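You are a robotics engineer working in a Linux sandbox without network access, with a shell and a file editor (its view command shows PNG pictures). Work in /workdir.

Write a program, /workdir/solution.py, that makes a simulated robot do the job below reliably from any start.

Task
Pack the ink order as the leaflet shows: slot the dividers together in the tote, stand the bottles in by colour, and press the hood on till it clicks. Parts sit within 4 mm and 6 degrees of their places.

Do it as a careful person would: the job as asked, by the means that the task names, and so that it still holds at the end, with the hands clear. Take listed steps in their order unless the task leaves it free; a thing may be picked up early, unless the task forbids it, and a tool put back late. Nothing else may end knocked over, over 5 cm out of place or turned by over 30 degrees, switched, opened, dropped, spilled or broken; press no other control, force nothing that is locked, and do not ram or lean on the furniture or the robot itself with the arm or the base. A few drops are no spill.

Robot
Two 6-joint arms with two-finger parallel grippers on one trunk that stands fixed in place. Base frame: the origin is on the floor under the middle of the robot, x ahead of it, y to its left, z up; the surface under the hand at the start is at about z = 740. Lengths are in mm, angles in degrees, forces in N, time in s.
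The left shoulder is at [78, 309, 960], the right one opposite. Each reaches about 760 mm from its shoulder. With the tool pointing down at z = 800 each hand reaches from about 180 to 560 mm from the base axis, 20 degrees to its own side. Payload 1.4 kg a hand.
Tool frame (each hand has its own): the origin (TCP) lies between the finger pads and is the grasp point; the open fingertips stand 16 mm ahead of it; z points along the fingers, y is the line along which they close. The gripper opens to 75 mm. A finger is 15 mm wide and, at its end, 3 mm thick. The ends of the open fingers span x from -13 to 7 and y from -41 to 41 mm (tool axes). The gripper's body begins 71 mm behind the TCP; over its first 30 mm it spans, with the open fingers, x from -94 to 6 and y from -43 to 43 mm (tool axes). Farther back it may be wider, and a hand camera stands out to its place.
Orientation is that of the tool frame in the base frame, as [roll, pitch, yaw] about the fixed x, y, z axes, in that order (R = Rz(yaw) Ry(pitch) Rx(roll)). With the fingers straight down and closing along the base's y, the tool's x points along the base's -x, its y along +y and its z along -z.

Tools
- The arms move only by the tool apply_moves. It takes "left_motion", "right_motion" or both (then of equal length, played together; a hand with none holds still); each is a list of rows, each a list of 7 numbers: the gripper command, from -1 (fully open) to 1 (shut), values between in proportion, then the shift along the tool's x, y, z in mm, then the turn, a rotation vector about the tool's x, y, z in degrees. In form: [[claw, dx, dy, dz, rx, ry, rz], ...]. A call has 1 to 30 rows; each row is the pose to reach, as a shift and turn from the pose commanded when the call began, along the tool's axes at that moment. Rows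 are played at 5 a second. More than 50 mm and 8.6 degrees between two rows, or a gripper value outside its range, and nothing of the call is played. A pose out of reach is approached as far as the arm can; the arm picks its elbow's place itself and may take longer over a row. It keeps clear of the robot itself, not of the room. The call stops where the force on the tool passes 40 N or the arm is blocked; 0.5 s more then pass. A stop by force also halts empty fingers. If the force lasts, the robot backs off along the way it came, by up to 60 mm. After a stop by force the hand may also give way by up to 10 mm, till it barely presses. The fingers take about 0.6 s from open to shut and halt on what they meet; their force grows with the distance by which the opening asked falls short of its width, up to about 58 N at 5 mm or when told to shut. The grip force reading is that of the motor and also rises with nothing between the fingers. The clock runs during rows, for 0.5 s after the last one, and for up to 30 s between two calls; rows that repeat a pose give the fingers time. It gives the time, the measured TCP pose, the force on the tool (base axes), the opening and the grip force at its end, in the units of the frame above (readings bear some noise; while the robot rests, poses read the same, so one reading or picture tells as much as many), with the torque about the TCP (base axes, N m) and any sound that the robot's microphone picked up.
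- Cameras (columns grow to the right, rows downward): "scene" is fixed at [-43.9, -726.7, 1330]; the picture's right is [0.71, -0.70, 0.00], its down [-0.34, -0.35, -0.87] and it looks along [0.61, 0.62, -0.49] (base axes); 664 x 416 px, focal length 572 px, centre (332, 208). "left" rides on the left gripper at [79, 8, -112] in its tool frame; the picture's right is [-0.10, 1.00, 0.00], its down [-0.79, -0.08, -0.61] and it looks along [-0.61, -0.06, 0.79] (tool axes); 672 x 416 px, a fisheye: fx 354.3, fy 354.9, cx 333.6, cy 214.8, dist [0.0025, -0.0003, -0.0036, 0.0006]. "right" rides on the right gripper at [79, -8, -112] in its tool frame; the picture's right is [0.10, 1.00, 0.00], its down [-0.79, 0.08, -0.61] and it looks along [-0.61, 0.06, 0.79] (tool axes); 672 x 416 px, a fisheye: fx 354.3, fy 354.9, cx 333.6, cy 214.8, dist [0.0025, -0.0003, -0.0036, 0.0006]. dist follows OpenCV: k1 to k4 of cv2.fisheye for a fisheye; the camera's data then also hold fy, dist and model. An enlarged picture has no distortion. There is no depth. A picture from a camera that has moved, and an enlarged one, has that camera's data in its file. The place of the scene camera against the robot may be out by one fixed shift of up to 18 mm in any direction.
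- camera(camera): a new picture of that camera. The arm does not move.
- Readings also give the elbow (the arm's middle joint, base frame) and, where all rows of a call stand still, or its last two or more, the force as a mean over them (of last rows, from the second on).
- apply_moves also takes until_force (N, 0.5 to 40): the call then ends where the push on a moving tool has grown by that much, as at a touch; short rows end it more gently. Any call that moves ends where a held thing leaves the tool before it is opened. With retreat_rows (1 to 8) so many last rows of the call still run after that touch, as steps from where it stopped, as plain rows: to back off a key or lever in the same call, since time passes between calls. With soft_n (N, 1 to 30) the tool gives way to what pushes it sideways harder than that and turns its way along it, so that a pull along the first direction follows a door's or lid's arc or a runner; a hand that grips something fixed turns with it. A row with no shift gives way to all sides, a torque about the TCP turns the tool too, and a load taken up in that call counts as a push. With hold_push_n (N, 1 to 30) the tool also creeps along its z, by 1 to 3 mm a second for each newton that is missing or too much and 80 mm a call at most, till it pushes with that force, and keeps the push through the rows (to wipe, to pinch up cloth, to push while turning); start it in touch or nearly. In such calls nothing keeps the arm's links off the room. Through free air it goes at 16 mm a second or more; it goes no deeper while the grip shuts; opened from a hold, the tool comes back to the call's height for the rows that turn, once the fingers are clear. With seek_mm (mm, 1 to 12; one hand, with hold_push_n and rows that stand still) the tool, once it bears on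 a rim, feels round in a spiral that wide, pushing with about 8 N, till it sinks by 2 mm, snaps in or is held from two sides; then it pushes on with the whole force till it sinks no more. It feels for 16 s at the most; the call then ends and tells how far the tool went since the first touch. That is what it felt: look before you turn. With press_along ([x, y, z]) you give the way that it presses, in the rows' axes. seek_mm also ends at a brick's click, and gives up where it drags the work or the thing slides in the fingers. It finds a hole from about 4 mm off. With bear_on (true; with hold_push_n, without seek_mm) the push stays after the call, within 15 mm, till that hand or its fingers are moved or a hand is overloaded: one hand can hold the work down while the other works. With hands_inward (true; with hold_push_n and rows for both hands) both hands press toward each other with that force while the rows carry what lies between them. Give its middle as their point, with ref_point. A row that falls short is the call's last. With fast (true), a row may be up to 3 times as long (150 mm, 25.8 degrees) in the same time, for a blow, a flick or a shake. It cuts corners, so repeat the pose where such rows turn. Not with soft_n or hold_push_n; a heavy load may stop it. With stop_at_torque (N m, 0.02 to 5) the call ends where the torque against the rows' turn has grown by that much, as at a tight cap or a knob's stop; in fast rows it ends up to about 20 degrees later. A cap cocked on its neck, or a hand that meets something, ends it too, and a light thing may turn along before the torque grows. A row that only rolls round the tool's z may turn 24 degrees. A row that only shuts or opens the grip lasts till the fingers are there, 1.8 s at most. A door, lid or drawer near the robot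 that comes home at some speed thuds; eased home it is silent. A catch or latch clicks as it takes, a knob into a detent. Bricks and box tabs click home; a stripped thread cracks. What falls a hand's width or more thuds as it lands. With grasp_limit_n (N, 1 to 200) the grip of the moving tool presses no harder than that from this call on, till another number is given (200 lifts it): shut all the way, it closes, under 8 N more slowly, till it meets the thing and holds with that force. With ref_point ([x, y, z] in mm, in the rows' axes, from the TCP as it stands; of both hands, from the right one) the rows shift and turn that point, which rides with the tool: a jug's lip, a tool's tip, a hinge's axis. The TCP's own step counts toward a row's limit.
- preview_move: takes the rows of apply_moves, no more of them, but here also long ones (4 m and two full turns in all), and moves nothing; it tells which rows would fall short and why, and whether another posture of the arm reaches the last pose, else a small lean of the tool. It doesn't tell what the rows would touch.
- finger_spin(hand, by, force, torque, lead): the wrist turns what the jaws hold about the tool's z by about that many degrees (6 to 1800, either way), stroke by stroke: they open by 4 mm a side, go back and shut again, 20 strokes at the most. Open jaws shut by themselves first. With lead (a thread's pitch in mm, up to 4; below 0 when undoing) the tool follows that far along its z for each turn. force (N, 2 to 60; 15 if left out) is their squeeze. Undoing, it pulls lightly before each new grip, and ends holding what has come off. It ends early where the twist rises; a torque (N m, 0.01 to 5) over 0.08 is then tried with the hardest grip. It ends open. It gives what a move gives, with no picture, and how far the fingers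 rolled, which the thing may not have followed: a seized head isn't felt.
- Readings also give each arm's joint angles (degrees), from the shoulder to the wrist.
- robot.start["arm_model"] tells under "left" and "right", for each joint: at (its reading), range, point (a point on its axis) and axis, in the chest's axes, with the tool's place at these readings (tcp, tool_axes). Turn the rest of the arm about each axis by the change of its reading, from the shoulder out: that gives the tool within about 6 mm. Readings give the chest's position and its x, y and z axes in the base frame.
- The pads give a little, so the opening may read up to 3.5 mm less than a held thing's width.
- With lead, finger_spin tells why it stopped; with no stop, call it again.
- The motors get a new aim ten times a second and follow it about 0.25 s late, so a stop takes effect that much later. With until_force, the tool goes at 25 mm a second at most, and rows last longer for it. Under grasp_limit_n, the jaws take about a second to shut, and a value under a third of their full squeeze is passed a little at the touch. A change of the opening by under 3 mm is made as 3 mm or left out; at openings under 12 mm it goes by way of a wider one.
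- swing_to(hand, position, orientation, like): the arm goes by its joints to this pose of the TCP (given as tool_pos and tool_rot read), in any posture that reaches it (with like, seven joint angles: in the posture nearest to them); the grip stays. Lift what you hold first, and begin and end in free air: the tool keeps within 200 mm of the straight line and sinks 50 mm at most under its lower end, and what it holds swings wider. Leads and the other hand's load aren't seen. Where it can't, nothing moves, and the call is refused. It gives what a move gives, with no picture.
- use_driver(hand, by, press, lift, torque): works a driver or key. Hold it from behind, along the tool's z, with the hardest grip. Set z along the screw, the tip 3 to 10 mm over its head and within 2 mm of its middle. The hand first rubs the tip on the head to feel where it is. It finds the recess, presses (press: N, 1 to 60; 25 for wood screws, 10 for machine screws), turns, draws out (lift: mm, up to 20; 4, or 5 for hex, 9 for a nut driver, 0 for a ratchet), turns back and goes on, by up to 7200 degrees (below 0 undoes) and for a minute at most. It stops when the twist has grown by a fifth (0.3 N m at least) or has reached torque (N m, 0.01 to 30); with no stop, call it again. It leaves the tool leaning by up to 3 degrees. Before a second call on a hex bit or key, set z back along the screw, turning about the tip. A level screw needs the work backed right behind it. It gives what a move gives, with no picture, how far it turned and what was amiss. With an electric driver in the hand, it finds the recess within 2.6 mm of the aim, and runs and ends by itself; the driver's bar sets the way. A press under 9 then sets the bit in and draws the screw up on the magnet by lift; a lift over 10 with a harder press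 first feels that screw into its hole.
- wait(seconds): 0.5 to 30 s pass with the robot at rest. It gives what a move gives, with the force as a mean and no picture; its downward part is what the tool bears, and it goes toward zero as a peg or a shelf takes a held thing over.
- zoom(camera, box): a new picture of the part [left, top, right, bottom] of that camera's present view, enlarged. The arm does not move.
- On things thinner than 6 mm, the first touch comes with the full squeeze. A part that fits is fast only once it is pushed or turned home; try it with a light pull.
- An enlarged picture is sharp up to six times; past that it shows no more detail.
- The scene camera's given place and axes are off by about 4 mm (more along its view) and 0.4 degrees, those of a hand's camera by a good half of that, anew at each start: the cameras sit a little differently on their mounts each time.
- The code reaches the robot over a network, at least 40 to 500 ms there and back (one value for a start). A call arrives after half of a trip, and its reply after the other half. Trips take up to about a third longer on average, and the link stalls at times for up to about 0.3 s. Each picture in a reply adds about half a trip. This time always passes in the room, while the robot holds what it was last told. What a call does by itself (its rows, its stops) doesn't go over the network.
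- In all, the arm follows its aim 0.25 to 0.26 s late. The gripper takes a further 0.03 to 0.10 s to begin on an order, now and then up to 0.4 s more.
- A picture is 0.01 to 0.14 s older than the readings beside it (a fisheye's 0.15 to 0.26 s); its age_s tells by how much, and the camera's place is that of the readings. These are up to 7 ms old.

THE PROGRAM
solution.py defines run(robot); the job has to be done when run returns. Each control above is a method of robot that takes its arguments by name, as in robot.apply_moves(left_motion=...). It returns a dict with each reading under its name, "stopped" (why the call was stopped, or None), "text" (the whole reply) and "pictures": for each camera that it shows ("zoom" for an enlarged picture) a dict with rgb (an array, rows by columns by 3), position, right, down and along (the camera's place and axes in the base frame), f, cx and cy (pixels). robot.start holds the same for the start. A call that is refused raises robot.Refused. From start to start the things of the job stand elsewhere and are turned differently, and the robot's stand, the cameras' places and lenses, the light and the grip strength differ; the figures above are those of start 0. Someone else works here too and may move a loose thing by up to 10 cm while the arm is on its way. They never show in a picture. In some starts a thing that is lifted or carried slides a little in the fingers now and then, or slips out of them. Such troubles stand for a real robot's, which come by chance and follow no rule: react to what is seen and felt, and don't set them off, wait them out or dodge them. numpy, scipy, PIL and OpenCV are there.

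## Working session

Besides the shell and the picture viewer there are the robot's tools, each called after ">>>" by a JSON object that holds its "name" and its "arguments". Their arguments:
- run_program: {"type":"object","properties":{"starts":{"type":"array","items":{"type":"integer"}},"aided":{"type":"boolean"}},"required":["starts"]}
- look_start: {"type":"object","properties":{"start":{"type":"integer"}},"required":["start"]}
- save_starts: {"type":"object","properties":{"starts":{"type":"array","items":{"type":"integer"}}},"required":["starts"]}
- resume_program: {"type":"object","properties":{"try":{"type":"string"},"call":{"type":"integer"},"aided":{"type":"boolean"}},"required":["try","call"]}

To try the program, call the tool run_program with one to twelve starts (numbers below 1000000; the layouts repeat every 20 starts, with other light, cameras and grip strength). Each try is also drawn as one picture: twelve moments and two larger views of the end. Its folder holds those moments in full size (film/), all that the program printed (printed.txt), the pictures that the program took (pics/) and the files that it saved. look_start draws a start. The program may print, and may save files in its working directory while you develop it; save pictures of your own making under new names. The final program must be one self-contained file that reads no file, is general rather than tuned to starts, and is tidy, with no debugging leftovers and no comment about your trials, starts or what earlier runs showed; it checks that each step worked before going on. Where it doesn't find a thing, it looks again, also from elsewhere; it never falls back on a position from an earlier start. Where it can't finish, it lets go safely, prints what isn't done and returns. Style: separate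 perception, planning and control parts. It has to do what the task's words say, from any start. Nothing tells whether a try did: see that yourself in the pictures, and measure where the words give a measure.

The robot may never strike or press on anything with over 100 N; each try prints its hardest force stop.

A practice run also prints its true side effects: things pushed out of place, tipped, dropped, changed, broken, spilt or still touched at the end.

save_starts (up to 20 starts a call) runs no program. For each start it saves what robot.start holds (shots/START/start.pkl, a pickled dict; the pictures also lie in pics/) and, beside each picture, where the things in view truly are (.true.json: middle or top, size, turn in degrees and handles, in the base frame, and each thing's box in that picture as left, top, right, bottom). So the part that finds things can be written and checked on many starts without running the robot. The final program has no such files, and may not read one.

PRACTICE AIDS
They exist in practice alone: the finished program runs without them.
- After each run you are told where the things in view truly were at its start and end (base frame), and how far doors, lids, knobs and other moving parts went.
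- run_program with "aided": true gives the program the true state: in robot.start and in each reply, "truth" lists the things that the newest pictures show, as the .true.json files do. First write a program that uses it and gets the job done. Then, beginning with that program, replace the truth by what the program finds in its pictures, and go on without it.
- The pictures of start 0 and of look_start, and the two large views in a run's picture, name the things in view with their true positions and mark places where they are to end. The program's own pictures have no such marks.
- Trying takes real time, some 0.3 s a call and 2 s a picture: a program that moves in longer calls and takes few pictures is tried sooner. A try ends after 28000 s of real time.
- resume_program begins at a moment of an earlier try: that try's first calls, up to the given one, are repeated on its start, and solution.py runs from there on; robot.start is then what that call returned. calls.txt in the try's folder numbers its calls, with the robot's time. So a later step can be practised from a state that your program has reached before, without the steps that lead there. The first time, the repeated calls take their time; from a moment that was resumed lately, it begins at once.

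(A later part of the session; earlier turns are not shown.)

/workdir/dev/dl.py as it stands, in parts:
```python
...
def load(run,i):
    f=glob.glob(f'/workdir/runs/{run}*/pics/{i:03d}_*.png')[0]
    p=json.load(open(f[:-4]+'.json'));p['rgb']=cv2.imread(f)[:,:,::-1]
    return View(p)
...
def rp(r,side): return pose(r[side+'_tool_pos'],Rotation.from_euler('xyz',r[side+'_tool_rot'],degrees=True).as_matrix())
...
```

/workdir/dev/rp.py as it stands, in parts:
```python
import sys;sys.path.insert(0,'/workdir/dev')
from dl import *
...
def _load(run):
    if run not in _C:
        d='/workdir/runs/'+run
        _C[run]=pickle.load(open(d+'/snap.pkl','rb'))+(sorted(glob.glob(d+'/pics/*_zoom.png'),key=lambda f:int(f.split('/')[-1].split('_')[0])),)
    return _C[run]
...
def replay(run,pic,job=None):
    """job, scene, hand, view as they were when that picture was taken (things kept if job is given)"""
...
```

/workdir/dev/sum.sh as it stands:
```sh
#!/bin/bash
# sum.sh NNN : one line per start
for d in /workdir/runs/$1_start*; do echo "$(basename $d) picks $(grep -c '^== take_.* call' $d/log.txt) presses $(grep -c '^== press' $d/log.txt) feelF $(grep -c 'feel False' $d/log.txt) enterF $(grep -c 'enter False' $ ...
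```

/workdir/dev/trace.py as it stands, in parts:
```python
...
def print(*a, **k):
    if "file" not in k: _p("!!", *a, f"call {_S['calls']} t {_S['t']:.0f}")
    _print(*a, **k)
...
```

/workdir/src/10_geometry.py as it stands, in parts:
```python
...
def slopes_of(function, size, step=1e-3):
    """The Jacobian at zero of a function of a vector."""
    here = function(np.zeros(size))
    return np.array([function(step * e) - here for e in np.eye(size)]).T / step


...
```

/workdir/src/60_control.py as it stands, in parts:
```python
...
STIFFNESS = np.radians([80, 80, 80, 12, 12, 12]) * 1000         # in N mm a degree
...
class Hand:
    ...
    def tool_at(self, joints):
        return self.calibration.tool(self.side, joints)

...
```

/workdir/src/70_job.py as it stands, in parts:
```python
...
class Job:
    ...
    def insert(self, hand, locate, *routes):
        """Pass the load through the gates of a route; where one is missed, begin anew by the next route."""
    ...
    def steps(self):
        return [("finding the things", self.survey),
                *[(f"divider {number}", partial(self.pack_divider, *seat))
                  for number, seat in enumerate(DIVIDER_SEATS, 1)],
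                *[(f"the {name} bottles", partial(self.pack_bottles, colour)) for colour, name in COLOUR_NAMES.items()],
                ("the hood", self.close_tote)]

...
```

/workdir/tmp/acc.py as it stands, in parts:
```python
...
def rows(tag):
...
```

```bash
cd /workdir; dev/sum.sh 036; ls runs/036_start214 | grep -v '^o[0-9]' | tr '\n' ' '; grep -E "stands|packed|centring" runs/036_start214/log.txt | cut -c1-330; for d in runs/036_*; do grep -h "snap" $d/log.txt | wc -l; done | tr '\n' ' '
```

```text
036_start204 picks 28 presses 1 feelF 0 enterF 0 seatF 0 steerF 4 | Setback with the black bottles: the black bottle slipped out of the fingers. Setback with the black bottles: the fingers did not close on the black bo calls 807 t 1410.5 cpu 343
036_start209 picks 21 presses 1 feelF 0 enterF 0 seatF 1 steerF 3 | The order is packed.  calls 630 t 1192.6 cpu 250
036_start212 picks 21 presses 1 feelF 0 enterF 0 seatF 0 steerF 3 | Setback with the red bottles: the red bottle slipped out of the fingers. The order is packed.  calls 585 t 1070.3 cpu 252
036_start213 picks 23 presses 1 feelF 0 enterF 0 seatF 0 steerF 0 | Setback with the blue bottles: the blue bottle slipped out of the fingers. The order is packed.  calls 612 t 1165.2 cpu 272
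036_start214 picks 24 presses 1 feelF 0 enterF 0 seatF 0 steerF 1 | The order is packed.  calls 680 t 1389.6 cpu 311
036_start215 picks 19 presses 1 feelF 0 enterF 0 seatF 0 steerF 0 | The order is packed.  calls 578 t 1121.4 cpu 288
036_start216 picks 26 presses 1 feelF 0 enterF 0 seatF 0 steerF 1 | Setback with the blue bottles: the blue bottle slipped out of the fingers. The order is packed.  calls 697 t 1184.4 cpu 305
036_start217 picks 21 presses 1 feelF 0 enterF 0 seatF 0 steerF 0 | The order is packed.  calls 608 t 1285.4 cpu 323
036_start218 picks 22 presses 1 feelF 0 enterF 0 seatF 0 steerF 1 | The order is packed.  calls 651 t 1233.7 cpu 403
036_start219 picks 28 presses 1 feelF 1 enterF 0 seatF 0 steerF 0 | Setback with the black bottles: the black bottle slipped out of the fingers. Setback with the black bottles: the black bottle slipped out of the finge calls 706 t 1301.2 cpu 313
036_start233 picks 20 presses 1 feelF 0 enterF 0 seatF 0 steerF 2 | The order is packed.  calls 570 t 1086.0 cpu 264
036_start239 picks 24 presses 1 feelF 0 enterF 0 seatF 0 steerF 1 | Setback with the red bottles: the red bottle slipped out of the fingers. The order is packed.  calls 622 t 1189.8 cpu 289
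calls.txt ev.pkl film film.png log.txt pics printed.txt snap.pkl solution.py   stands bla 0 [0 75] [0.3 -0.8 0.1]
  stands bla 0 [0 25] [2.6 2.6 0.3]
 plan plan_centring black bottle right g0 lean50 cost47 from[537 73] to[537 73 748] tilt0
  stands bla 1 [0 25] [0.1 -0.6 0.3]
  stands bla 0 [0 -25] [-1.9 1.0 0.3]
  stands bla 0 [0 -75] [0.3 -1.1 0.3]
  packed bla[-1.5 0.4 0.1] bla[-0.2 -1.4 0.1] bla[-0.4 0.2 0.1] bla[0.6 -1.0 0.0]
  stands blu 0 [50 25] [-0.7 -0.4 0.4]
  stands blu 0 [50 -25] [-0.9 0.1 0.8]
  stands blu 0 [-50 25] [-1.4 -0.7 0.2]
  stands blu 0 [-50 -25] [-2.4 -0.4 0.3]
  packed bla[-1.4 0.6 0.1] bla[-0.4 -1.3 0.1] bla[-0.7 0.2 0.0] bla[0.5 -1.2 -0.1] blu[-1.0 0.1 -0.2] blu[-0.4 -0.4 -0.1] blu[-1.4 -0.6 0.1] blu[-2.6 -1.1 0.4]
 plan plan_centring blue bottle left g0 lean25 cost46 from[481 20] to[481 20 748] tilt0
  stands blu 1 [-50 -25] [-2.8 2.4 0.1]
 plan plan_centring blue bottle left g0 lean25 cost49 from[480 24] to[480 24 748] tilt0
  stands blu 2 [-50 -25] [-2.9 2.3 -0.1]
 plan plan_centring blue bottle right g0 lean35 cost49 from[480 24] to[480 24 748] tilt0
  stands blu 3 [-50 -25] [-3.0 -1.6 -0.1]
  stands red 0 [50 75] [-2.6 1.5 0.1]
 plan plan_centring red bottle left g0 lean38 cost62 from[578 126] to[578 126 748] tilt0
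  stands red 1 [50 75] [-2.1 1.3 0.3]
  stands red 0 [50 -75] [-2.0 0.1 0.4]
  stands red 0 [-50 75] [-0.6 -0.1 0.2]
  stands red 0 [-50 -75] [-0.2 1.0 0.5]
  packed bla[-1.1 0.5 0.0] bla[0.3 -1.1 0.1] bla[-0.5 -0.2 -0.0] bla[0.1 -1.4 -0.2] blu[-1.5 -0.3 -0.4] blu[-0.7 -0.1 -0.1] blu[-1.3 -1.3 0.1] blu[-2.8 -3.1 0.2] red[-0.0 0.3 1.5] red[-1.2 0.2 0.4] red[-0.7 -0.1 -0.1] red[-2.4 1.0 -0.8]
 plan plan_centring blue bottle right g0 lean35 cost53 from[479 21] to[479 21 748] tilt0
  stands blu 4 [-50 -25] [-3.3 -1.2 -0.0]
!! The order is packed. call 680 t 1390
1 1 1 1 1 1 1 1 1 1 1 1 
```

```bash
cd /workdir; n=$(grep -n "plan_centring blue" runs/036_start214/log.txt | head -1 | cut -d: -f1); sed -n "$((n-45)),$((n+175))p" runs/036_start214/log.txt | grep -v "fit tote" | cut -c1-190
```

```text
  enter True
== set_bottle call 398 t 775
    play right c399 t781 n16 dq[1.10 4.19 8.72 -15.03 2.14 -0.33] lag[-0.03 0.50 -0.02 -0.90 -0.07 -0.44] b84 z111.4 F[2 1 -0] w24.8 
    look right pic179 f301
      fit bottle s0.48 n65 d[2.3 1.9 -0.3 0.4 -1.3 0.0] 0.1s
      fit bottle s0.46 n66 d[2.3 1.7 4.7 0.3 -1.4 0.0] 0.1s
      fit bottle s0.09 n57 d[0.2 1.7 -0.2 0.1 -0.1 -0.0] 0.1s
  gate[0 0 0] land[-3.9 0.8 8.0 0.1 0.6 -0.2]
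    play right c401 t784 n3 dq[0.04 0.52 -0.10 -0.65 0.56 0.14] lag[0.16 0.34 -0.16 -1.49 0.60 0.08] b84 z109.1 F[0 0 -1] w24.8 
   step want[-0.00 0.49 -0.00 -0.86 0.61 -0.00] got[0.04 0.52 -0.10 -0.65 0.56 0.14]
    look right pic180 f301
      fit bottle s0.44 n62 d[2.4 1.8 -0.3 0.4 -1.4 0.0] 0.1s
      fit bottle s0.44 n64 d[2.3 1.8 4.7 0.4 -1.4 0.0] 0.1s
      fit bottle s0.07 n51 d[-0.0 0.4 1.1 -0.1 0.0 -0.0] 0.1s
  gate[0 0 0] land[-0.5 0.6 5.5 0.1 0.0 -0.5]
    play right c403 t787 n2 dq[-0.03 0.42 0.24 -0.27 -0.15 -0.14] lag[0.22 0.67 -0.50 -0.55 0.37 0.36] b84 z104.0 F[0 -1 0] w24.8 
   step want[0.00 0.73 0.00 0.00 0.00 0.00] got[-0.03 0.42 0.24 -0.27 -0.15 -0.14]
    look right pic181 f301
      fit bottle s0.37 n44 d[1.3 1.5 -0.5 -0.0 -0.8 -0.0] 0.1s
      fit bottle s0.40 n41 d[1.0 1.4 4.4 -0.2 -0.6 0.0] 0.1s
      fit bottle s0.07 n46 d[0.1 0.5 -2.1 -0.1 -0.0 -0.0] 0.1s
  gate[0 0 0] land[-1.8 0.3 0.7 -0.4 0.7 -0.4]
  enter True
    play right c405 t790 n2 dq[0.07 0.04 -0.11 0.13 0.14 0.07] lag[0.16 0.63 -0.39 -0.68 0.22 0.30] b84 z104.3 F[1 -1 0] w39.8 
    play right c406 t792 n6 dq[-0.01 -4.93 -4.16 7.67 -0.15 -0.07] lag[0.22 -0.88 -0.67 0.49 0.35 0.31] b80 z156.1 F[-0 0 -1] w39.8 
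    look right pic182 f301
      fit rack s0.35 n72 d[-2.4 0.2 0.3 -0.0 -0.0 -0.0] 0.1s
  stands blu 0 [-50 -25] [-2.4 -0.4 0.3]
== inspect_cells call 407 t 792
    play right c408 t798 n19 dq[-12.04 7.49 -43.11 62.54 -16.77 -9.13] lag[-0.23 0.53 -0.65 0.69 -0.34 -0.38] b36 z240.6 F[-2 0 -2] w39.8 
    look right pic183 f301
      fit rack s0.56 n61 d[-1.2 -0.6 0.1 -0.0 0.0 -0.0] 0.0s
      fit rack s0.50 n52 d[-0.1 1.5 0.1 -0.0 -0.0 0.0] 0.1s
      fit rack s0.58 n52 d[-0.1 0.7 0.0 -0.0 -0.0 0.0] 0.1s
      fit rack s0.63 n52 d[0.9 -1.0 -0.1 -0.0 -0.0 -0.0] 0.1s
      fit rack s0.37 n74 d[-2.8 -0.4 0.4 0.0 0.0 0.0] 0.1s
      fit rack s0.39 n66 d[-1.5 0.4 0.1 0.0 0.0 0.0] 0.1s
      fit rack s0.66 n40 d[-0.5 -0.2 -0.1 0.0 0.0 0.0] 0.1s
      fit rack s0.58 n36 d[-0.9 -0.5 -0.2 0.0 0.0 0.0] 0.0s
  packed bla[-1.4 0.6 0.1] bla[-0.4 -1.3 0.1] bla[-0.7 0.2 0.0] bla[0.5 -1.2 -0.1] blu[-1.0 0.1 -0.2] blu[-0.4 -0.4 -0.1] blu[-1.4 -0.6 0.1] blu[-2.6 -1.1 0.4]
 plan plan_centring blue bottle left g0 lean25 cost46 from[481 20] to[481 20 748] tilt0
== take_bottle blue bottle call 409 t 798
    play right c410 t805 n20 dq[-37.22 -29.03 38.42 1.34 -4.66 -16.83] lag[-0.33 -0.71 0.51 0.04 -0.58 -0.32] b75 z252.7 F[2 -1 1] w39.8 
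    play left c411 t811 n23 dq[41.40 31.75 -19.76 -26.86 2.61 10.85] lag[0.40 0.52 0.04 -0.91 0.27 0.53] b59 z150.7 F[-2 1 0] w43.8 
    look left pic184 f301
  steer True left[4.9 -4.0 7.5 0.2 0.2 0.0]
    play left c413 t815 n7 dq[0.47 2.22 7.48 -9.77 -0.31 0.32] lag[0.33 0.85 0.16 -0.10 0.04 0.61] b66 z104.5 F[0 0 1] w43.8 
    look left pic185 f301
  steer True left[0.5 0.6 0.9 -0.1 0.1 -0.1]
    play left c415 t818 n2 dq[0.08 0.10 -0.03 0.04 0.12 0.08] lag[0.26 0.74 0.18 -0.14 -0.08 0.53] b66 z104.3 F[-1 1 2] w24.8 
== take_bottle done: blue bottle in tote frame [-52.6 -26.1 8.0 0.0 -0.0 -30.8] base [480.2 20.5 748.0]
    play left c416 t819 n3 dq[-0.11 -0.42 -0.32 0.76 0.05 -0.09] lag[0.21 -1.28 -1.75 2.05 -0.08 0.31] b66 z108.8 F[0 0 -2] w24.8 
== set_bottle call 416 t 819
    play left c417 t821 n3 dq[-0.28 0.08 -1.53 1.84 -0.16 -0.12] lag[-0.09 -0.36 -0.56 0.26 -0.37 -0.12] b64 z114.3 F[2 -1 -1] w24.8 
    look left pic186 f301
      fit bottle s0.42 n55 d[0.1 -0.7 0.2 -0.1 -0.1 0.0] 0.1s
      fit bottle s0.38 n56 d[0.3 -0.8 5.0 -0.1 -0.2 -0.0] 0.1s
      fit bottle s0.08 n58 d[-0.5 -1.4 -0.4 -0.2 0.3 -0.0] 0.1s
  gate[0 0 0] land[-6.5 -2.2 9.3 0.0 1.4 -0.2]
    play left c419 t824 n4 dq[-0.04 0.73 0.24 -0.41 -0.12 -1.48] lag[0.13 0.35 -0.62 -0.53 0.09 -0.45] b65 z106.1 F[-1 1 0] w24.8 
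   step want[-0.00 0.55 -0.00 -1.20 -0.00 -1.75] got[-0.04 0.73 0.24 -0.41 -0.12 -1.48]
    look left pic187 f301
      fit bottle s0.33 n46 d[0.2 0.7 0.1 0.5 -0.1 0.0] 0.1s
      fit bottle s0.31 n50 d[2.6 -1.8 4.0 -0.6 -1.5 0.0] 0.1s
      fit bottle s0.07 n47 d[-0.4 -1.6 -0.6 -0.4 0.2 0.0] 0.1s
  gate[0 0 0] land[-2.4 -1.3 2.3 -0.0 -0.3 -1.5]
  enter True
    play left c421 t827 n2 dq[0.05 0.04 -0.07 0.05 0.08 -0.22] lag[0.07 0.31 -0.55 -0.58 0.00 -0.23] b65 z107.2 F[-1 0 0] w39.8 
    play left c422 t829 n6 dq[-0.05 -2.02 -6.92 9.24 -0.06 -0.02] lag[0.14 -1.22 -0.74 0.87 0.03 0.23] b58 z151.6 F[-1 -0 0] w39.8 
    look left pic188 f301
      fit rack s0.27 n63 d[-3.6 0.6 0.1 0.0 0.0 -0.0] 0.1s
  stands blu 1 [-50 -25] [-2.8 2.4 0.1]
 plan plan_centring blue bottle left g0 lean25 cost49 from[480 24] to[480 24 748] tilt0
== take_bottle blue bottle call 423 t 829
    play left c424 t833 n6 dq[-1.03 -1.36 2.63 -2.51 -4.48 -8.07] lag[-0.23 -1.09 0.36 -0.22 -0.46 -0.44] b60 z150.1 F[3 -2 0] w43.8 
    look left pic189 f301
  steer True left[2.2 0.1 5.7 0.1 -0.0 0.1]
    play left c426 t837 n6 dq[0.02 2.62 5.54 -8.26 -0.04 -0.07] lag[-0.06 0.40 1.14 -0.79 -0.51 -0.51] b66 z107.0 F[-2 -1 1] w43.8 
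    look left pic190 f301
    play left c428 t840 n2 dq[0.04 0.87 -0.45 0.57 0.06 0.30] lag[0.02 0.23 0.37 -0.40 -0.17 0.16] b65 z103.5 F[-1 1 -0] w43.8 
   step want[-0.00 0.64 -0.00 -0.00 -0.00 0.15] got[0.04 0.87 -0.45 0.57 0.06 0.30]
    look left pic191 f301
  steer True left[0.7 -0.1 -0.5 0.0 -0.8 0.4]
    play left c430 t843 n2 dq[-0.07 -0.00 -0.10 -0.10 -0.09 0.02] lag[0.09 0.23 0.47 -0.30 -0.08 0.14] b65 z104.1 F[-1 1 -1] w24.6 
== take_bottle done: blue bottle in tote frame [-52.8 -22.6 7.7 0.0 -0.0 -40.9] base [479.8 24.2 747.7]
    play left c431 t844 n3 dq[-0.00 -0.25 -1.46 2.02 0.05 -0.09] lag[0.07 -1.72 -0.65 0.91 -0.16 -0.03] b64 z111.8 F[-0 -0 -3] w24.6 
== set_bottle call 431 t 844
    play left c432 t846 n3 dq[0.10 0.18 -0.71 0.23 0.00 -0.00] lag[0.11 0.49 -0.90 0.57 -0.30 0.16] b63 z113.9 F[-2 1 -2] w24.6 
    look left pic192 f301
      fit bottle s0.34 n52 d[0.1 0.3 0.7 -0.2 -0.1 -0.0] 0.1s
      fit bottle s0.34 n53 d[2.6 -0.4 4.4 -0.6 -1.6 0.0] 0.1s
      fit bottle s0.09 n55 d[0.2 -0.1 2.0 0.0 -0.1 0.0] 0.1s
  gate[0 0 0] land[-5.7 -0.1 10.1 -0.3 1.2 0.0]
    play left c434 t849 n3 dq[0.04 0.40 -0.18 -0.33 0.06 0.29] lag[0.03 0.38 0.08 -0.87 -0.16 0.33] b63 z111.4 F[-1 1 -1] w24.6 
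   step want[-0.00 0.62 -0.00 -1.06 -0.00 0.37] got[0.04 0.40 -0.18 -0.33 0.06 0.29]
    look left pic193 f301
      fit bottle s0.35 n53 d[0.2 0.2 0.7 -0.3 -0.2 -0.0] 0.0s
      fit bottle s0.36 n54 d[2.7 -0.5 4.5 -0.7 -1.6 0.0] 0.1s
      fit bottle s0.08 n56 d[0.0 -0.4 1.3 -0.2 0.0 0.0] 0.1s
  gate[0 0 0] land[0.1 -0.8 6.7 -0.8 -0.9 0.3]
    play left c436 t852 n3 dq[-0.04 0.75 0.06 0.30 -0.02 -0.21] lag[0.10 0.32 -0.16 0.05 -0.08 0.08] b63 z104.3 F[-1 0 -1] w24.6 
   step want[0.00 0.91 0.00 0.00 0.00 0.00] got[-0.04 0.75 0.06 0.30 -0.02 -0.21]
    look left pic194 f301
      fit bottle s0.24 n38 d[0.7 -0.2 0.9 -0.3 -0.4 0.0] 0.1s
      fit bottle s0.24 n42 d[2.5 -0.4 4.4 -0.5 -1.5 0.0] 0.1s
      fit bottle s0.10 n44 d[-0.2 0.1 -3.2 0.2 0.1 -0.0] 0.1s
  gate[0 0 0] land[-1.9 -0.7 -0.3 -0.8 -0.6 0.1]
  enter True
    play left c438 t855 n2 dq[0.01 -0.01 0.06 -0.05 0.00 0.01] lag[0.10 0.33 -0.22 0.10 -0.09 0.08] b63 z104.0 F[-0 0 -1] w39.6 
    play left c439 t857 n6 dq[-0.02 -2.06 -7.71 9.77 -0.01 -0.02] lag[0.09 -1.52 0.31 -0.04 -0.10 -0.09] b55 z152.7 F[-0 -1 -1] w39.6 
    look left pic195 f301
      fit rack s0.26 n61 d[-3.7 -0.2 -0.1 -0.0 -0.0 -0.0] 0.1s
  stands blu 2 [-50 -25] [-2.9 2.3 -0.1]
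 plan plan_centring blue bottle right g0 lean35 cost49 from[480 24] to[480 24 748] tilt0
== take_bottle blue bottle call 440 t 857
    play left c441 t864 n23 dq[-39.72 -33.53 23.22 22.83 1.72 -1.54] lag[-0.38 -0.67 0.33 0.63 0.12 0.18] b78 z252.4 F[0 -0 -0] w39.6 
    play right c442 t870 n25 dq[43.19 29.84 -14.54 -39.56 -7.11 -4.29] lag[0.23 0.63 -0.50 -0.65 -0.18 -0.30] b61 z149.7 F[-1 -2 0] w43.8 
    look right pic196 f301
  steer True left[2.0 3.0 3.5 -0.1 -0.4 -0.1]
    play right c444 t874 n6 dq[0.39 2.10 6.70 -9.34 0.17 0.31] lag[0.14 1.03 0.05 -0.48 -0.03 0.32] b67 z104.9 F[1 0 -0] w43.8 
    look right pic197 f301
  steer True left[0.4 0.0 1.5 -0.1 0.0 0.0]
    play right c446 t877 n2 dq[-0.01 0.09 -0.11 0.04 -0.10 -0.01] lag[0.15 0.94 0.16 -0.53 0.08 0.34] b67 z104.8 F[-2 -2 2] w24.8 
== take_bottle done: blue bottle in tote frame [-52.9 -22.7 7.5 0.0 0.0 49.1] base [479.6 23.9 747.5]
    play right c447 t878 n3 dq[-0.13 -0.14 -1.37 1.90 0.16 -0.07] lag[0.10 -1.70 -0.65 0.64 -0.17 0.12] b66 z110.9 F[1 0 -1] w24.8 
== set_bottle call 447 t 878
    play right c448 t880 n3 dq[-0.33 -0.24 0.38 -0.22 -0.14 -0.18] lag[-0.21 -1.30 -0.68 0.54 -0.50 -0.24] b66 z111.2 F[1 1 -2] w24.8 
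    look right pic198 f301
      fit bottle s0.31 n53 d[0.9 1.2 0.8 0.7 -0.5 0.0] 0.1s
      fit bottle s0.31 n52 d[2.9 1.0 5.4 0.2 -1.7 -0.0] 0.1s
      fit bottle s0.17 n46 d[0.4 1.1 2.0 -0.1 -0.2 0.0] 0.1s
  gate[0 0 0] land[-1.4 3.8 6.0 0.2 -0.7 0.1]
    play right c450 t883 n4 dq[0.09 -0.04 0.17 -0.13 1.77 1.57] lag[-0.13 -0.43 -0.32 -0.81 0.03 0.58] b66 z109.7 F[1 0 -0] w24.8 
   step want[-0.00 -0.00 -0.00 -0.52 1.46 1.76] got[0.09 -0.04 0.17 -0.13 1.77 1.57]
    look right pic199 f301
      fit bottle s0.30 n53 d[1.0 1.0 0.8 0.4 -0.6 0.0] 0.1s
      fit bottle s0.32 n52 d[2.1 0.8 5.6 0.2 -1.2 0.0] 0.1s
      fit bottle s0.15 n43 d[0.4 1.4 0.4 0.2 -0.2 -0.0] 0.1s
  gate[0 0 0] land[-3.7 -0.9 5.8 -0.4 0.1 -2.0]
    play right c452 t886 n3 dq[0.02 -0.01 -0.00 -0.27 -0.07 1.04] lag[-0.06 -0.45 -0.15 -1.27 0.07 0.35] b66 z110.7 F[-1 -0 -2] w24.8 
   step want[-0.00 -0.00 -0.00 -0.73 -0.00 1.01] got[0.02 -0.01 -0.00 -0.27 -0.07 1.04]
    look right pic200 f301
      fit bottle s0.32 n54 d[0.6 1.2 0.8 0.6 -0.4 0.0] 0.1s
      fit bottle s0.35 n51 d[3.3 1.4 5.0 0.6 -2.0 -0.0] 0.1s
      fit bottle s0.16 n45 d[0.1 1.4 0.4 0.3 -0.1 0.0] 0.1s
  gate[0 0 0] land[-0.9 1.2 5.7 0.6 -1.0 -2.9]
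    play right c454 t889 n2 dq[0.02 0.35 0.11 0.24 0.01 -0.05] lag[-0.06 0.77 -0.27 -0.18 -0.01 0.07] b67 z106.3 F[-0 -1 -1] w24.8 
   step want[0.00 0.75 0.00 0.00 0.00 0.00] got[0.02 0.35 0.11 0.24 0.01 -0.05]
    look right pic201 f301
      fit bottle s0.30 n47 d[0.5 1.1 0.8 0.5 -0.3 0.0] 0.1s
      fit bottle s0.21 n46 d[-0.8 1.0 3.3 0.1 0.5 0.0] 0.1s
      fit bottle s0.17 n39 d[0.4 1.5 1.8 0.4 -0.3 -0.0] 0.1s
  gate[0 0 0] land[-5.5 1.2 2.8 0.6 1.0 -2.9]
  enter True
    play right c456 t892 n2 dq[0.01 0.13 -0.10 0.07 -0.03 -0.08] lag[-0.07 0.65 -0.17 -0.26 0.02 0.17] b67 z106.1 F[-2 -0 0] w39.8 
    play right c457 t894 n6 dq[-0.02 -3.34 -5.23 8.16 0.03 0.02] lag[-0.01 -0.74 -1.32 1.00 -0.04 0.03] b61 z153.1 F[-0 -1 -1] w39.8 
    look right pic202 f301
      fit rack s0.29 n67 d[-3.2 1.3 -0.1 -0.0 -0.0 0.0] 0.1s
  stands blu 3 [-50 -25] [-3.0 -1.6 -0.1]
== let_go call 458 t 894
== survey_bottles call 458 t 894
    play right c459 t902 n25 dq[-42.42 -22.98 4.40 38.50 4.81 3.12] lag[-0.28 -0.97 0.73 0.34 0.18 0.15] b66 z262.6 F[1 0 0] w39.8 
    look right pic203 f301
      fit rack s0.21 n176 d[1.9 -1.5 0.8 -0.0 -0.0 0.0] 0.0s
      fit rack s0.74 n156 d[3.0 -1.7 -1.4 0.1 -0.4 0.0] 0.0s
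      fit rack s0.73 n162 d[3.9 0.3 -1.2 0.1 -0.2 0.0] 0.0s
      fit rack s0.74 n168 d[4.9 1.4 -1.9 0.1 -0.2 0.1] 0.0s
      fit rack s0.73 n160 d[3.1 -0.9 -0.8 0.2 -0.4 -0.0] 0.0s
      fit rack s0.17 n164 d[-0.1 -1.1 -0.3 0.0 -0.1 -0.0] 0.0s
      fit rack s0.16 n163 d[-1.1 1.0 0.7 0.1 0.2 0.0] 0.0s
      fit rack s0.14 n151 d[-2.3 -1.6 -0.2 -0.0 0.0 -0.0] 0.0s
      fit rack s0.12 n161 d[-0.5 -2.9 -0.0 -0.0 -0.1 -0.0] 0.0s
      fit rack s0.12 n162 d[-2.9 1.6 -0.8 0.0 0.1 0.0] 0.0s
  bottles red[527 -374] red[592 -132] red[621 -315] red[503 -205] 12
 plan red bottle left g0 lean53 cost52 from[503 -205] to[581 124 748] tilt0
== take_bottle red bottle call 460 t 902
    play right c461 t906 n6 dq[-0.20 -5.78 9.77 0.28 1.33 -1.16] lag[-0.27 -0.84 0.96 -0.16 0.04 -0.33] b75 z253.5 F[2 -0 0] w39.8 
    play left c463 t915 n35 dq[55.50 52.29 -41.13 -53.36 -0.27 6.98] lag[0.34 1.04 -0.95 -0.23 -0.18 0.47] b38 z144.0 F[-2 2 0] w43.6 
    look left pic204 f301
      fit rack s0.52 n154 d[4.6 -5.4 7.9 -0.1 -1.5 -0.3] 0.1s
  steer True left[-0.6 -5.8 2.5 -0.1 0.4 0.4]
    play left c465 t918 n6 dq[0.65 3.15 2.80 -5.83 0.33 0.04] lag[0.30 0.92 0.18 -0.19 0.43 0.14] b40 z105.0 F[1 0 1] w43.6 
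    look left pic205 f301
      fit rack s0.53 n162 d[3.3 -0.0 -1.5 0.4 -0.3 -0.1] 0.1s
    play left c467 t920 n3 dq[-0.12 0.31 -0.03 -1.51 -0.14 -0.03] lag[0.12 0.98 -0.03 0.01 0.08 0.32] b40 z106.3 F[-0 1 0] w43.6 
   step want[-0.00 0.61 -0.00 -1.12 -0.00 -0.00] got[-0.12 0.31 -0.03 -1.51 -0.14 -0.03]
    look left pic206 f301
      fit rack s0.51 n160 d[0.3 1.4 0.6 0.3 -0.6 0.1] 0.1s
    play left c469 t922 n3 dq[-0.09 -0.03 -0.13 0.97 0.06 0.02] lag[0.09 -0.06 0.07 0.73 -0.12 0.26] b40 z104.5 F[0 -1 -0] w43.6 
   step want[-0.00 -0.00 -0.00 1.05 -0.00 -0.00] got[-0.09 -0.03 -0.13 0.97 0.06 0.02]
    look left pic207 f301
      fit rack s0.53 n161 d[2.0 1.8 0.6 0.3 -1.2 0.1] 0.1s
  steer True left[1.3 0.1 1.3 -0.2 0.7 0.2]
    play left c471 t924 n2 dq[-0.04 -0.04 0.13 -0.00 -0.15 -0.01] lag[0.13 -0.02 -0.06 0.73 0.02 0.28] b40 z104.0 F[-1 2 -0] w24.8 
== take_bottle done: red bottle in tote frame [-34.1 -257.8 6.7 0.0 -0.0 -51.0] base [503.0 -210.4 746.7]
    play left c472 t928 n13 dq[-0.11 -3.26 -16.62 21.50 -0.02 0.07] lag[0.11 -2.13 -0.02 -1.70 -0.07 0.25] b24 z199.5 F[4 -4 -0] w24.8 
```

```bash
cd /workdir; cat > tmp/land.py <<'E'
import re,glob,numpy as np,pickle
np.set_printoptions(precision=2,suppress=True,linewidth=200)
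def vec(s): return np.array([float(x) for x in s.split()])
R=[]
for d in sorted(glob.glob('runs/03[2346]_start*')):
    L=open(d+'/log.txt').read().splitlines()
    i=0
    for i,l in enumerate(L):
        if not l.startswith('== set_bottle'): continue
        gates=[];side=None;steps=[]
        for m in L[i+1:i+200]:
            if m.startswith('==') or m.startswith('!!'): break
            g=re.match(r'  gate\[0 0 0\] land\[([^\]]*)\]',m)
            if g: gates.append(vec(g.group(1)))
            g=re.match(r'    play (\w+) .* b(\d+) ',m)
            if g and side is None: side=g.group(1);bend=int(g.group(2))
            g=re.match(r'   step want\[([^\]]*)\] got\[([^\]]*)\]',m)
            if g: steps.append((vec(g.group(1)),vec(g.group(2))))
            g=re.match(r'  stands (\w+) (\d+) \[([^\]]*)\] \[([^\]]*)\]',m)
            if g:
                cell=vec(g.group(3));e=vec(g.group(4))[:2]
                s=int(d.split('start')[1])%20
                tote=np.array([584,-60]) if s==19 else np.array([534,{13:-110,14:40}.get(s,-60 if s in(3,4,6,11,12) else -10)])
                out=tote+cell-[78,309 if side=='left' else -309];r=np.linalg.norm(out);out=out/r
                if len(gates)>=2: R.append(dict(d=d[5:],side=side,cor=int(g.group(2)),cell=cell,e=e,rad=e@out,tan=np.cross(out,e),pre=gates[-2],post=gates[-1],r=r,bend=bend,step=steps[-1],col=g.group(1)))
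                break
pickle.dump(R,open('tmp/land.pkl','wb'))
print(len(R))
for name,sel in (('first',lambda r:r['cor']==0),('corr',lambda r:r['cor']>0),('left',lambda r:r['side']=='left'),('near',lambda r:r['cell'][0]<0),('mid',lambda r:r['cell'][0]==0),('far',lambda r:r['cell'][0]>0)):
    S=[r for r in R if sel(r)]
    A=np.array([[r['rad'],r['tan'],*r['pre'][:3],*r['post'][:3]] for r in S])
    print(name,len(S),'rad tan pre post mean',A.mean(0),'sd',A.std(0),'>2.7: %.2f'%np.mean(np.hypot(A[:,0],A[:,1])>2.7))
A=np.array([[r['rad'],r['tan'],*r['pre'][:3],*r['post'][:5]] for r in R])
print(np.corrcoef(A.T)[:2])
print('last step want/got',np.mean([r['step'][0] for r in R],0),np.mean([r['step'][1] for r in R],0),np.std([r['step'][1]-r['step'][0] for r in R],0))
import collections
by=collections.defaultdict(list)
for r in R:
    if r['side']=='right': by[r['d']].append([r['rad'],r['tan'],r['rad']-r['post'][0]])
M=np.array([np.mean(v,0) for v in by.values()]);print('per start mean sd',M.mean(0),M.std(0),'within',np.mean([np.std(v,0) for v in by.values()],0))
E
python tmp/land.py 2>&1 | grep -v Deprec
```

```text
  if len(gates)>=2: R.append(dict(d=d[5:],side=side,cor=int(g.group(2)),cell=cell,e=e,rad=e@out,tan=np.cross(out,e),pre=gates[-2],post=gates[-1],r=r,bend=bend,step=steps[-1],col=g.group(1)))
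652
first 511 rad tan pre post mean [-0.12  0.19 -0.93 -0.12  5.95 -0.49  0.01  1.4 ] sd [1.56 0.92 2.06 0.93 1.63 1.34 0.85 0.93] >2.7: 0.11
corr 141 rad tan pre post mean [-2.59 -0.18 -1.61  0.07  6.21 -2.91  0.09  1.23] sd [1.54 0.94 2.13 0.93 1.67 1.67 1.15 1.32] >2.7: 0.60
left 31 rad tan pre post mean [-1.69 -0.06 -1.95 -0.27  6.48 -1.95 -0.06  1.4 ] sd [1.95 0.8  2.61 0.95 1.71 1.75 0.78 1.37] >2.7: 0.42
near 234 rad tan pre post mean [-1.26  0.03 -0.96 -0.09  6.05 -1.25  0.16  1.51] sd [1.9  0.88 2.05 0.87 1.61 1.84 0.81 0.94] >2.7: 0.30
mid 197 rad tan pre post mean [ 0.36  0.26 -0.7   0.17  5.76 -0.37  0.    1.36] sd [1.44 0.95 1.48 0.77 1.62 1.34 0.97 0.72] >2.7: 0.08
far 221 rad tan pre post mean [-0.91  0.06 -1.54 -0.3   6.18 -1.33 -0.09  1.2 ] sd [1.77 0.97 2.48 1.06 1.67 1.77 0.98 1.29] >2.7: 0.25
[[ 1.    0.3   0.16 -0.01 -0.13  0.66  0.01  0.19 -0.13  0.  ]
 [ 0.3   1.    0.04  0.1   0.06  0.18  0.24  0.03  0.06  0.08]]
last step want/got [ 0.01  0.66  0.03 -0.18  0.01  0.  ] [ 0.01  0.5   0.08 -0.07  0.01  0.  ] [0.06 0.22 0.23 0.35 0.1  0.08]
per start mean sd [-0.5   0.13  0.42] [0.56 0.29 0.34] within [1.64 0.86 1.39]
```

```bash
cd /workdir; cat > tmp/land2.py <<'E'
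import numpy as np,pickle
np.set_printoptions(precision=2,suppress=True,linewidth=200)
R=pickle.load(open('tmp/land.pkl','rb'))
low=lambda r: np.abs(np.delete(r['step'][0],1)).max()==0
for name,sel in (('first lower',lambda r:r['cor']==0 and low(r)),('first creep',lambda r:r['cor']==0 and not low(r)),('corr lower',lambda r:r['cor']>0 and low(r)),('corr creep',lambda r:r['cor']>0 and not low(r))):
    S=[r for r in R if sel(r)]
    A=np.array([[r['rad'],r['tan'],*r['pre'][:3],*r['post'][:3],r['pre'][4],r['post'][4]] for r in S])
    print(name,len(S),'rad tan pre post pitch mean',A.mean(0),'sd',A.std(0),'>2.7: %.2f'%np.mean(np.hypot(A[:,0],A[:,1])>2.7))
    print('    want',np.mean([r['step'][0] for r in S],0),'got',np.mean([r['step'][1] for r in S],0),'sd',np.std([r['step'][1]-r['step'][0] for r in S],0))
S=[r for r in R if r['cor']>0]
for r in S[:60]: print(r['d'],r['side'][0],r['col'],r['cor'],r['cell'],'b',r['bend'],'rad %.1f'%r['rad'],r['pre'][[0,2,4]],r['post'][[0,2,4]],r['step'][0][1:4],r['step'][1][1:4])
E
python tmp/land2.py
```

```text
first lower 431 rad tan pre post pitch mean [-0.05  0.19 -0.27  0.02  5.87 -0.27  0.04  1.29  0.79  0.8 ] sd [1.48 0.89 0.69 0.55 1.51 1.16 0.78 0.86 0.62 0.71] >2.7: 0.09
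    want [0.   0.76 0.   0.   0.   0.  ] got [ 0.01  0.53  0.04 -0.03  0.   -0.  ] sd [0.06 0.16 0.25 0.24 0.08 0.07]
first creep 80 rad tan pre post pitch mean [-0.47  0.22 -4.48 -0.9   6.38 -1.71 -0.16  2.    1.96  1.38] sd [1.89 1.07 3.1  1.76 2.11 1.55 1.13 1.05 1.19 0.96] >2.7: 0.21
    want [ 0.05  0.18  0.23 -1.11  0.08  0.16] got [ 0.05  0.38  0.28 -0.78  0.1   0.15] sd [0.07 0.18 0.22 0.38 0.17 0.12]
corr lower 106 rad tan pre post pitch mean [-2.69 -0.19 -0.74  0.14  6.01 -2.76  0.23  0.95 -0.01  0.42] sd [1.62 0.92 1.15 0.67 1.38 1.71 1.07 1.28 0.65 0.65] >2.7: 0.63
    want [0.   0.78 0.   0.   0.   0.  ] got [-0.01  0.5   0.09  0.34  0.01 -0.  ] sd [0.06 0.15 0.17 0.3  0.09 0.06]
corr creep 35 rad tan pre post pitch mean [-2.27 -0.17 -4.25 -0.16  6.81 -3.34 -0.33  2.06  0.95  0.83] sd [1.22 0.99 2.26 1.45 2.23 1.46 1.26 1.06 0.58 0.77] >2.7: 0.51
    want [ 0.    0.31  0.   -0.91 -0.04 -0.28] got [-0.    0.41  0.13 -0.25 -0.05 -0.28] sd [0.05 0.16 0.17 0.34 0.12 0.15]
032_start120 l red 1 [50. 75.] b 52 rad -3.6 [-6.   8.8  1.5] [-4.2  0.7  1.1] [ 0.53 -0.   -1.31] [ 0.77  0.27 -0.62]
032_start120 l red 2 [50. 75.] b 51 rad -4.1 [-8.   9.4  1.5] [-5.7  3.   1.1] [ 0.67 -0.   -1.69] [ 0.77  0.04 -0.53]
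032_start120 l red 3 [50. 75.] b 62 rad -3.5 [-0.5  6.6  0.7] [-3.6  0.1  1.3] [0.78 0.   0.  ] [ 0.61 -0.1   0.8 ]
032_start121 r blu 1 [50. 25.] b 54 rad -2.0 [-1.1  7.3  1.4] [-4.7  0.4  2.1] [0.79 0.   0.  ] [ 0.52 -0.09  0.97]
032_start121 l red 1 [50. 75.] b 57 rad -2.1 [-2.   3.4  0.4] [-1.1  2.5  0.2] [-0.   -0.   -0.45] [-0.    0.29 -0.49]
032_start121 r blu 2 [50. 25.] b 52 rad -1.7 [-1.2  5.6  0.2] [-2.9 -1.1  0.6] [0.63 0.   0.  ] [0.51 0.01 0.54]
032_start121 r blu 1 [ 50. -25.] b 63 rad -1.1 [-5.9  7.   1.4] [-2.7  0.6  0.8] [ 0.47 -0.   -1.48] [ 0.83  0.04 -0.87]
032_start122 r red 1 [-50.  75.] b 53 rad -4.6 [-0.4  8.3 -0.8] [-5.1 -0.6  1.2] [1. 0. 0.] [0.76 0.09 0.36]
032_start122 r red 2 [-50.  75.] b 61 rad -5.9 [-4.6  4.2  0.9] [-4.4  2.  -0.2] [0.57 0.   0.  ] [0.12 0.16 0.51]
032_start122 r red 3 [-50.  75.] b 65 rad -3.8 [-0.2  4.8  0. ] [-3.6  0.1  0.7] [0.62 0.   0.  ] [0.34 0.36 0.37]
032_start122 r red 4 [-50.  75.] b 62 rad -2.0 [ 1.4  5.8 -1.2] [-2.5  1.5  0.1] [0.73 0.   0.  ] [0.33 0.26 0.38]
032_start124 r bla 1 [  0. -25.] b 64 rad 1.2 [-1.1  5.1  0.7] [ 1.   1.9 -0.5] [0.69 0.   0.  ] [ 0.38  0.22 -0.33]
032_start124 r blu 1 [-50. -25.] b 82 rad -3.8 [-6.3 10.1  1.3] [-2.7  2.6  0. ] [ 0.76 -0.   -0.92] [ 1.03 -0.13  0.11]
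032_start124 r blu 2 [-50. -25.] b 84 rad -3.0 [0.3 7.6 0.1] [-3.2  1.   0.6] [1.06 0.   0.  ] [0.69 0.04 0.79]
032_start124 r blu 3 [-50. -25.] b 82 rad -3.6 [-3.8  4.8  0.8] [-5.   1.3  1. ] [0.73 0.   0.  ] [ 0.46 -0.    0.22]
032_start124 r blu 4 [-50. -25.] b 80 rad -2.9 [-1.2  6.4  0.2] [-2.8  0.8  0.6] [0.92 0.   0.  ] [ 0.82 -0.17  0.45]
032_start124 r red 1 [-50.  75.] b 60 rad -2.0 [ 1.1  4.2 -1.3] [-2.   1.7  0.4] [0.58 0.   0.  ] [ 0.31  0.27 -0.27]
032_start125 r blu 1 [ 50. -25.] b 73 rad -3.8 [-0.1  6.8  0.6] [-3.1 -0.   1.1] [0.8 0.  0. ] [0.62 0.07 0.72]
032_start125 r blu 2 [ 50. -25.] b 73 rad -3.0 [-4.   7.   1.1] [-3.8  2.7  1.2] [ 0.38 -0.   -0.99] [ 0.49 -0.08  0.1 ]
032_start125 r red 1 [ 50. -75.] b 71 rad -2.7 [-7.   6.6  1.3] [-4.   1.8  0.8] [ 0.42 -0.   -1.53] [ 0.7   0.01 -0.71]
032_start125 r red 2 [ 50. -75.] b 74 rad -2.5 [-1.2  6.2  0.5] [-2.6 -2.1  0.8] [0.78 0.   0.  ] [ 0.84 -0.    0.36]
032_start126 r bla 1 [  0. -75.] b 75 rad -3.4 [-0.3  6.4 -0.5] [-3.7  0.3  0.4] [0.87 0.   0.  ] [0.59 0.2  0.31]
032_start126 r bla 2 [  0. -75.] b 78 rad -3.2 [-0.9  6.  -0.1] [-2.8  0.8  0.3] [0.83 0.   0.  ] [ 0.59 -0.    0.41]
032_start127 l red 1 [50. 75.] b 66 rad -3.0 [-1.4  5.9  0.4] [-2.7  3.   0.7] [0.71 0.   0.  ] [0.23 0.05 0.32]
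032_start127 l red 2 [50. 75.] b 49 rad -3.7 [-1.6  3.7 -0.4] [-3.6  0.8 -0.2] [0.48 0.   0.  ] [0.11 0.32 0.16]
032_start127 l red 3 [50. 75.] b 49 rad -3.5 [-0.5  7.4  0.4] [-3.3  0.3  0.8] [0.86 0.   0.  ] [0.57 0.11 0.53]
032_start127 r red 1 [-50.  75.] b 54 rad -3.7 [-0.6  4.9 -0.5] [-4.9  0.9  1.3] [0.64 0.   0.  ] [0.43 0.19 0.09]
032_start127 r red 2 [-50.  75.] b 60 rad -4.4 [-5.4  3.3  1.2] [-5.6  0.8  1.2] [0.47 0.   0.  ] [ 0.29 -0.09  0.03]
032_start127 r red 3 [-50.  75.] b 62 rad -1.9 [-0.5  7.8  0.2] [-1.9  1.4  0.5] [0.95 0.   0.  ] [ 0.82 -0.26  0.66]
032_start127 r red 1 [-50. -75.] b 74 rad -3.0 [-0.3  7.2 -0.6] [-2.1  0.2 -0.2] [1.05 0.   0.  ] [0.79 0.08 0.26]
032_start127 r red 2 [-50. -75.] b 89 rad -4.6 [-3.8  4.6  0.7] [-5.4  2.4  1. ] [0.72 0.   0.  ] [0.22 0.2  0.1 ]
032_start127 r red 3 [-50. -75.] b 88 rad -1.6 [-0.4  5.3  0.1] [-1.3  0.9 -0.1] [0.8 0.  0. ] [0.5  0.11 0.21]
032_start128 r blu 1 [ 50. -25.] b 49 rad -1.2 [-2.  10.1  0.6] [-2.4  1.5  0.6] [ 0.51 -0.   -0.5 ] [ 0.62  0.44 -0.19]
032_start129 r blu 1 [-50. -25.] b 68 rad -1.2 [-0.8  6.1  0. ] [-1.7  2.9  0.3] [0.85 0.   0.  ] [0.37 0.08 0.11]
032_start130 r bla 1 [  0. -25.] b 68 rad -1.9 [-0.2  7.4  0.7] [-1.2  1.9  0.4] [0.93 0.   0.  ] [ 0.61 -0.03  0.52]
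032_start130 r blu 1 [-50. -25.] b 86 rad -3.7 [-0.8  4.9 -0.9] [-3.9  0.5  0.4] [0.72 0.   0.  ] [0.5  0.14 0.08]
032_start130 r blu 2 [-50. -25.] b 89 rad -3.9 [-0.9  6.4 -0.5] [-3.5  0.2  0.3] [0.89 0.   0.  ] [0.71 0.09 0.29]
032_start130 r blu 3 [-50. -25.] b 87 rad -2.9 [-1.5  5.6 -0. ] [-3.6  2.3  0.1] [-0.  -0.  -0.3] [ 0.02  0.57 -0.2 ]
032_start130 r blu 4 [-50. -25.] b 86 rad -0.5 [-0.2  5.7  0.2] [ 0.2  0.7 -0.6] [0.81 0.   0.  ] [0.46 0.1  0.25]
032_start130 r red 2 [-50. -75.] b 88 rad -4.1 [ 0.8  5.1 -1.4] [-3.9  2.2  0.7] [0.78 0.   0.  ] [0.47 0.01 0.4 ]
032_start130 r red 3 [-50. -75.] b 76 rad -2.6 [-0.7  6.   0.6] [-3.6  1.   1.1] [0.9 0.  0. ] [ 0.62 -0.05  0.73]
032_start130 r red 1 [-50.  75.] b 60 rad -4.0 [-1.   5.9  0.2] [-3.3  0.7  0.5] [0.74 0.   0.  ] [0.43 0.21 0.31]
032_start130 r red 2 [-50.  75.] b 62 rad -1.9 [-1.   4.5  0.3] [-1.9  0.5  0.3] [0.59 0.   0.  ] [0.42 0.07 0.2 ]
032_start131 r red 1 [-50.  75.] b 54 rad -2.7 [-0.2  4.8 -0.9] [-1.4  0.4 -0.2] [0.65 0.   0.  ] [ 0.58 -0.03  0.05]
033_start133 r bla 1 [  0. -25.] b 64 rad -2.4 [-2.   3.7 -0.1] [-3.6  2.7  0.7] [-0. -0. -0.] [-0.04  0.16  0.6 ]
033_start135 r blu 1 [50. 25.] b 52 rad -2.2 [-6.3  7.7  1.2] [-6.1 -1.7  2.8] [ 0.49 -0.   -1.42] [ 0.83  0.22 -1.07]
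033_start135 r blu 1 [-50.  25.] b 74 rad -4.4 [-0.1  6.6 -1. ] [-2.1 -0.2 -0.7] [0.86 0.   0.  ] [0.71 0.04 0.44]
033_start135 r blu 2 [-50.  25.] b 77 rad -3.4 [-0.7  7.1 -0.1] [-1.3 -0.3  0.2] [0.92 0.   0.  ] [ 0.99 -0.04  0.05]
033_start135 r blu 3 [-50.  25.] b 53 rad -3.0 [-0.6  4.9 -0.1] [-0.6 -0.7 -0.1] [0.67 0.   0.  ] [ 0.74 -0.08  0.08]
033_start135 r red 1 [-50. -75.] b 55 rad 0.8 [ 0.2  3.7 -0.3] [ 0.1  1.6 -0.2] [0.59 0.   0.  ] [ 0.32  0.03 -0.05]
033_start136 r blu 1 [50. 25.] b 54 rad -1.3 [-1.7  5.4  0.1] [-3.6  2.7  1.3] [-0.   -0.   -0.38] [-0.05  0.09 -0.04]
033_start136 r blu 1 [-50.  25.] b 53 rad -1.1 [-3.7  8.   1. ] [-1.2  2.6  0.2] [ 0.31 -0.   -0.68] [ 0.51  0.21 -0.42]
033_start136 r red 1 [ 50. -75.] b 77 rad -3.4 [-0.8  8.2  0.4] [-3.4  0.6  0.8] [0.98 0.   0.  ] [0.69 0.14 0.47]
033_start137 r blu 1 [-50.  25.] b 73 rad -0.2 [-2.2  8.1  0.6] [-1.1  2.9  0.2] [ 0.34 -0.   -0.46] [ 0.65 -0.07 -0.07]
033_start137 r red 1 [-50.  75.] b 58 rad -4.5 [-7.9 11.7  1.5] [-5.1  2.7  1.3] [ 0.93 -0.   -1.71] [ 1.03  0.13 -0.91]
033_start137 r red 2 [-50.  75.] b 57 rad -0.4 [-0.1  5.   0.7] [-0.6  2.1  0.8] [0.64 0.   0.  ] [ 0.41 -0.11  0.24]
033_start137 r red 1 [-50. -75.] b 86 rad -1.3 [-0.3  5.5  0.4] [-1.2  0.7  0.4] [0.82 0.   0.  ] [ 0.63 -0.03  0.33]
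033_start137 l red 2 [50. 75.] b 56 rad -1.7 [0.4 6.  0.2] [-0.6  0.8 -0.1] [0.73 0.   0.  ] [0.39 0.25 0.26]
033_start138 l red 1 [50. 75.] b 69 rad 1.8 [-4.4  8.5  0.9] [-1.  -1.1  0.7] [ 0.53 -0.   -0.85] [ 0.09  0.11 -0.49]
033_start143 r blu 1 [50. 25.] b 55 rad -2.9 [-2.6  4.3  1. ] [-2.6  2.9  0.9] [-0.   -0.   -0.58] [ 0.    0.41 -0.32]
```

```bash
cd /workdir; cat > tmp/sag.py <<'E'
import sys;sys.path.insert(0,'/workdir/dev')
from rp import *
import rp
np.set_printoptions(precision=2,suppress=True,linewidth=200)
res=[]
for d in sorted(glob.glob('runs/036_start*')):
    run=d[5:];ev=pickle.load(open(d+'/ev.pkl','rb'))
    job,sc,hand,view=replay(run,max(rp._load(run)[0]))
    for side in ('right',):
        h=sc.hands[side];rows={j:[] for j in (1,2,3)}
        for e in ev:
            if e[0]!='play' or e[1]!=side or e[8] or len(e[4])<5: continue
            _,_,t,before,aims,joints,_,F,_,load=e
            if load and 'bottle' not in load: continue
            if abs(F[2])>5: continue
            lag=aims[-1]-joints
            lever=-np.degrees(slopes_of(lambda c: h.tool_at(joints+c)[:3,3],6)[2])/STIFFNESS
            last=aims[-1]-aims[max(0,len(aims)-6)]
            for j in rows:
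                if abs(last[j])>2: rows[j].append([1,np.sign(last[j]),lever[j],lever[j]*bool(load),lag[j]])
        out=[]
        for j in rows:
            A=np.array(rows[j]);c=np.linalg.lstsq(A[:,:4],A[:,4],rcond=None)[0];out.append(np.r_[c,np.std(A[:,:4]@c-A[:,4])])
        print(run,side,*out);res.append(out)
print(np.mean(res,0));print(np.std(res,0))
E
export OMP_NUM_THREADS=1; python tmp/sag.py
```

```text
036_start204 right [  5.32   1.73 -17.28  -0.71   2.46] [ 0.96  0.53 -4.3  -0.38  0.7 ] [-3.1   1.65  5.95 -1.6   3.72]
036_start209 right [ 0.27  0.81 -0.69 -0.46  0.3 ] [-0.71  0.58  1.99 -1.39  0.38] [ 0.17  0.53 -0.3  -1.24  0.32]
036_start212 right [-0.06  0.77 -0.1  -0.61  0.23] [-0.58  0.58  2.23 -0.85  0.41] [ 0.05  0.43 -0.24 -1.62  0.32]
036_start213 right [ 0.15  0.75 -0.78 -0.92  0.23] [-0.23  0.56  0.48 -1.16  0.37] [-0.01  0.53  0.13 -1.19  0.31]
036_start214 right [-0.12  0.75  0.14 -0.39  0.2 ] [ 0.51  0.53 -2.58 -1.18  0.38] [-0.    0.53 -0.06 -1.28  0.36]
036_start215 right [-0.42  0.71  1.41 -0.57  0.27] [-0.68  0.7   1.75 -1.1   0.39] [ 0.02  0.58  0.06 -1.18  0.36]
036_start216 right [ 0.01  0.76  0.17 -0.43  0.26] [-0.24  0.58  0.3  -1.75  0.29] [ 0.1   0.44 -0.37 -0.88  0.29]
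036_start217 right [-0.25  0.75  1.22 -0.89  0.24] [ 0.17  0.61 -1.47 -1.5   0.37] [-0.15  0.48  0.11 -1.03  0.35]
036_start218 right [-0.    0.74  0.21 -0.78  0.23] [-0.39  0.48  1.67 -1.88  0.41] [-0.12  0.46 -0.26 -0.9   0.33]
036_start219 right [-0.03  0.83 -0.02 -0.43  0.28] [-0.02  0.55 -0.61 -2.2   0.4 ] [ 0.08  0.51 -0.07 -1.13  0.33]
036_start233 right [ 0.16  0.81 -0.7  -0.81  0.31] [-0.39  0.46  1.27 -1.18  0.42] [-0.06  0.43  0.02 -1.22  0.29]
036_start239 right [ 0.09  0.82 -0.3  -0.79  0.3 ] [-0.67  0.53  2.57 -1.57  0.39] [ 0.05  0.46 -0.32 -1.24  0.32]
[[ 0.43  0.85 -1.39 -0.65  0.44]
 [-0.19  0.56  0.28 -1.35  0.41]
 [-0.25  0.59  0.39 -1.21  0.61]]
[[1.49 0.27 4.84 0.18 0.61]
 [0.49 0.06 2.04 0.46 0.09]
 [0.87 0.32 1.68 0.22 0.94]]
```

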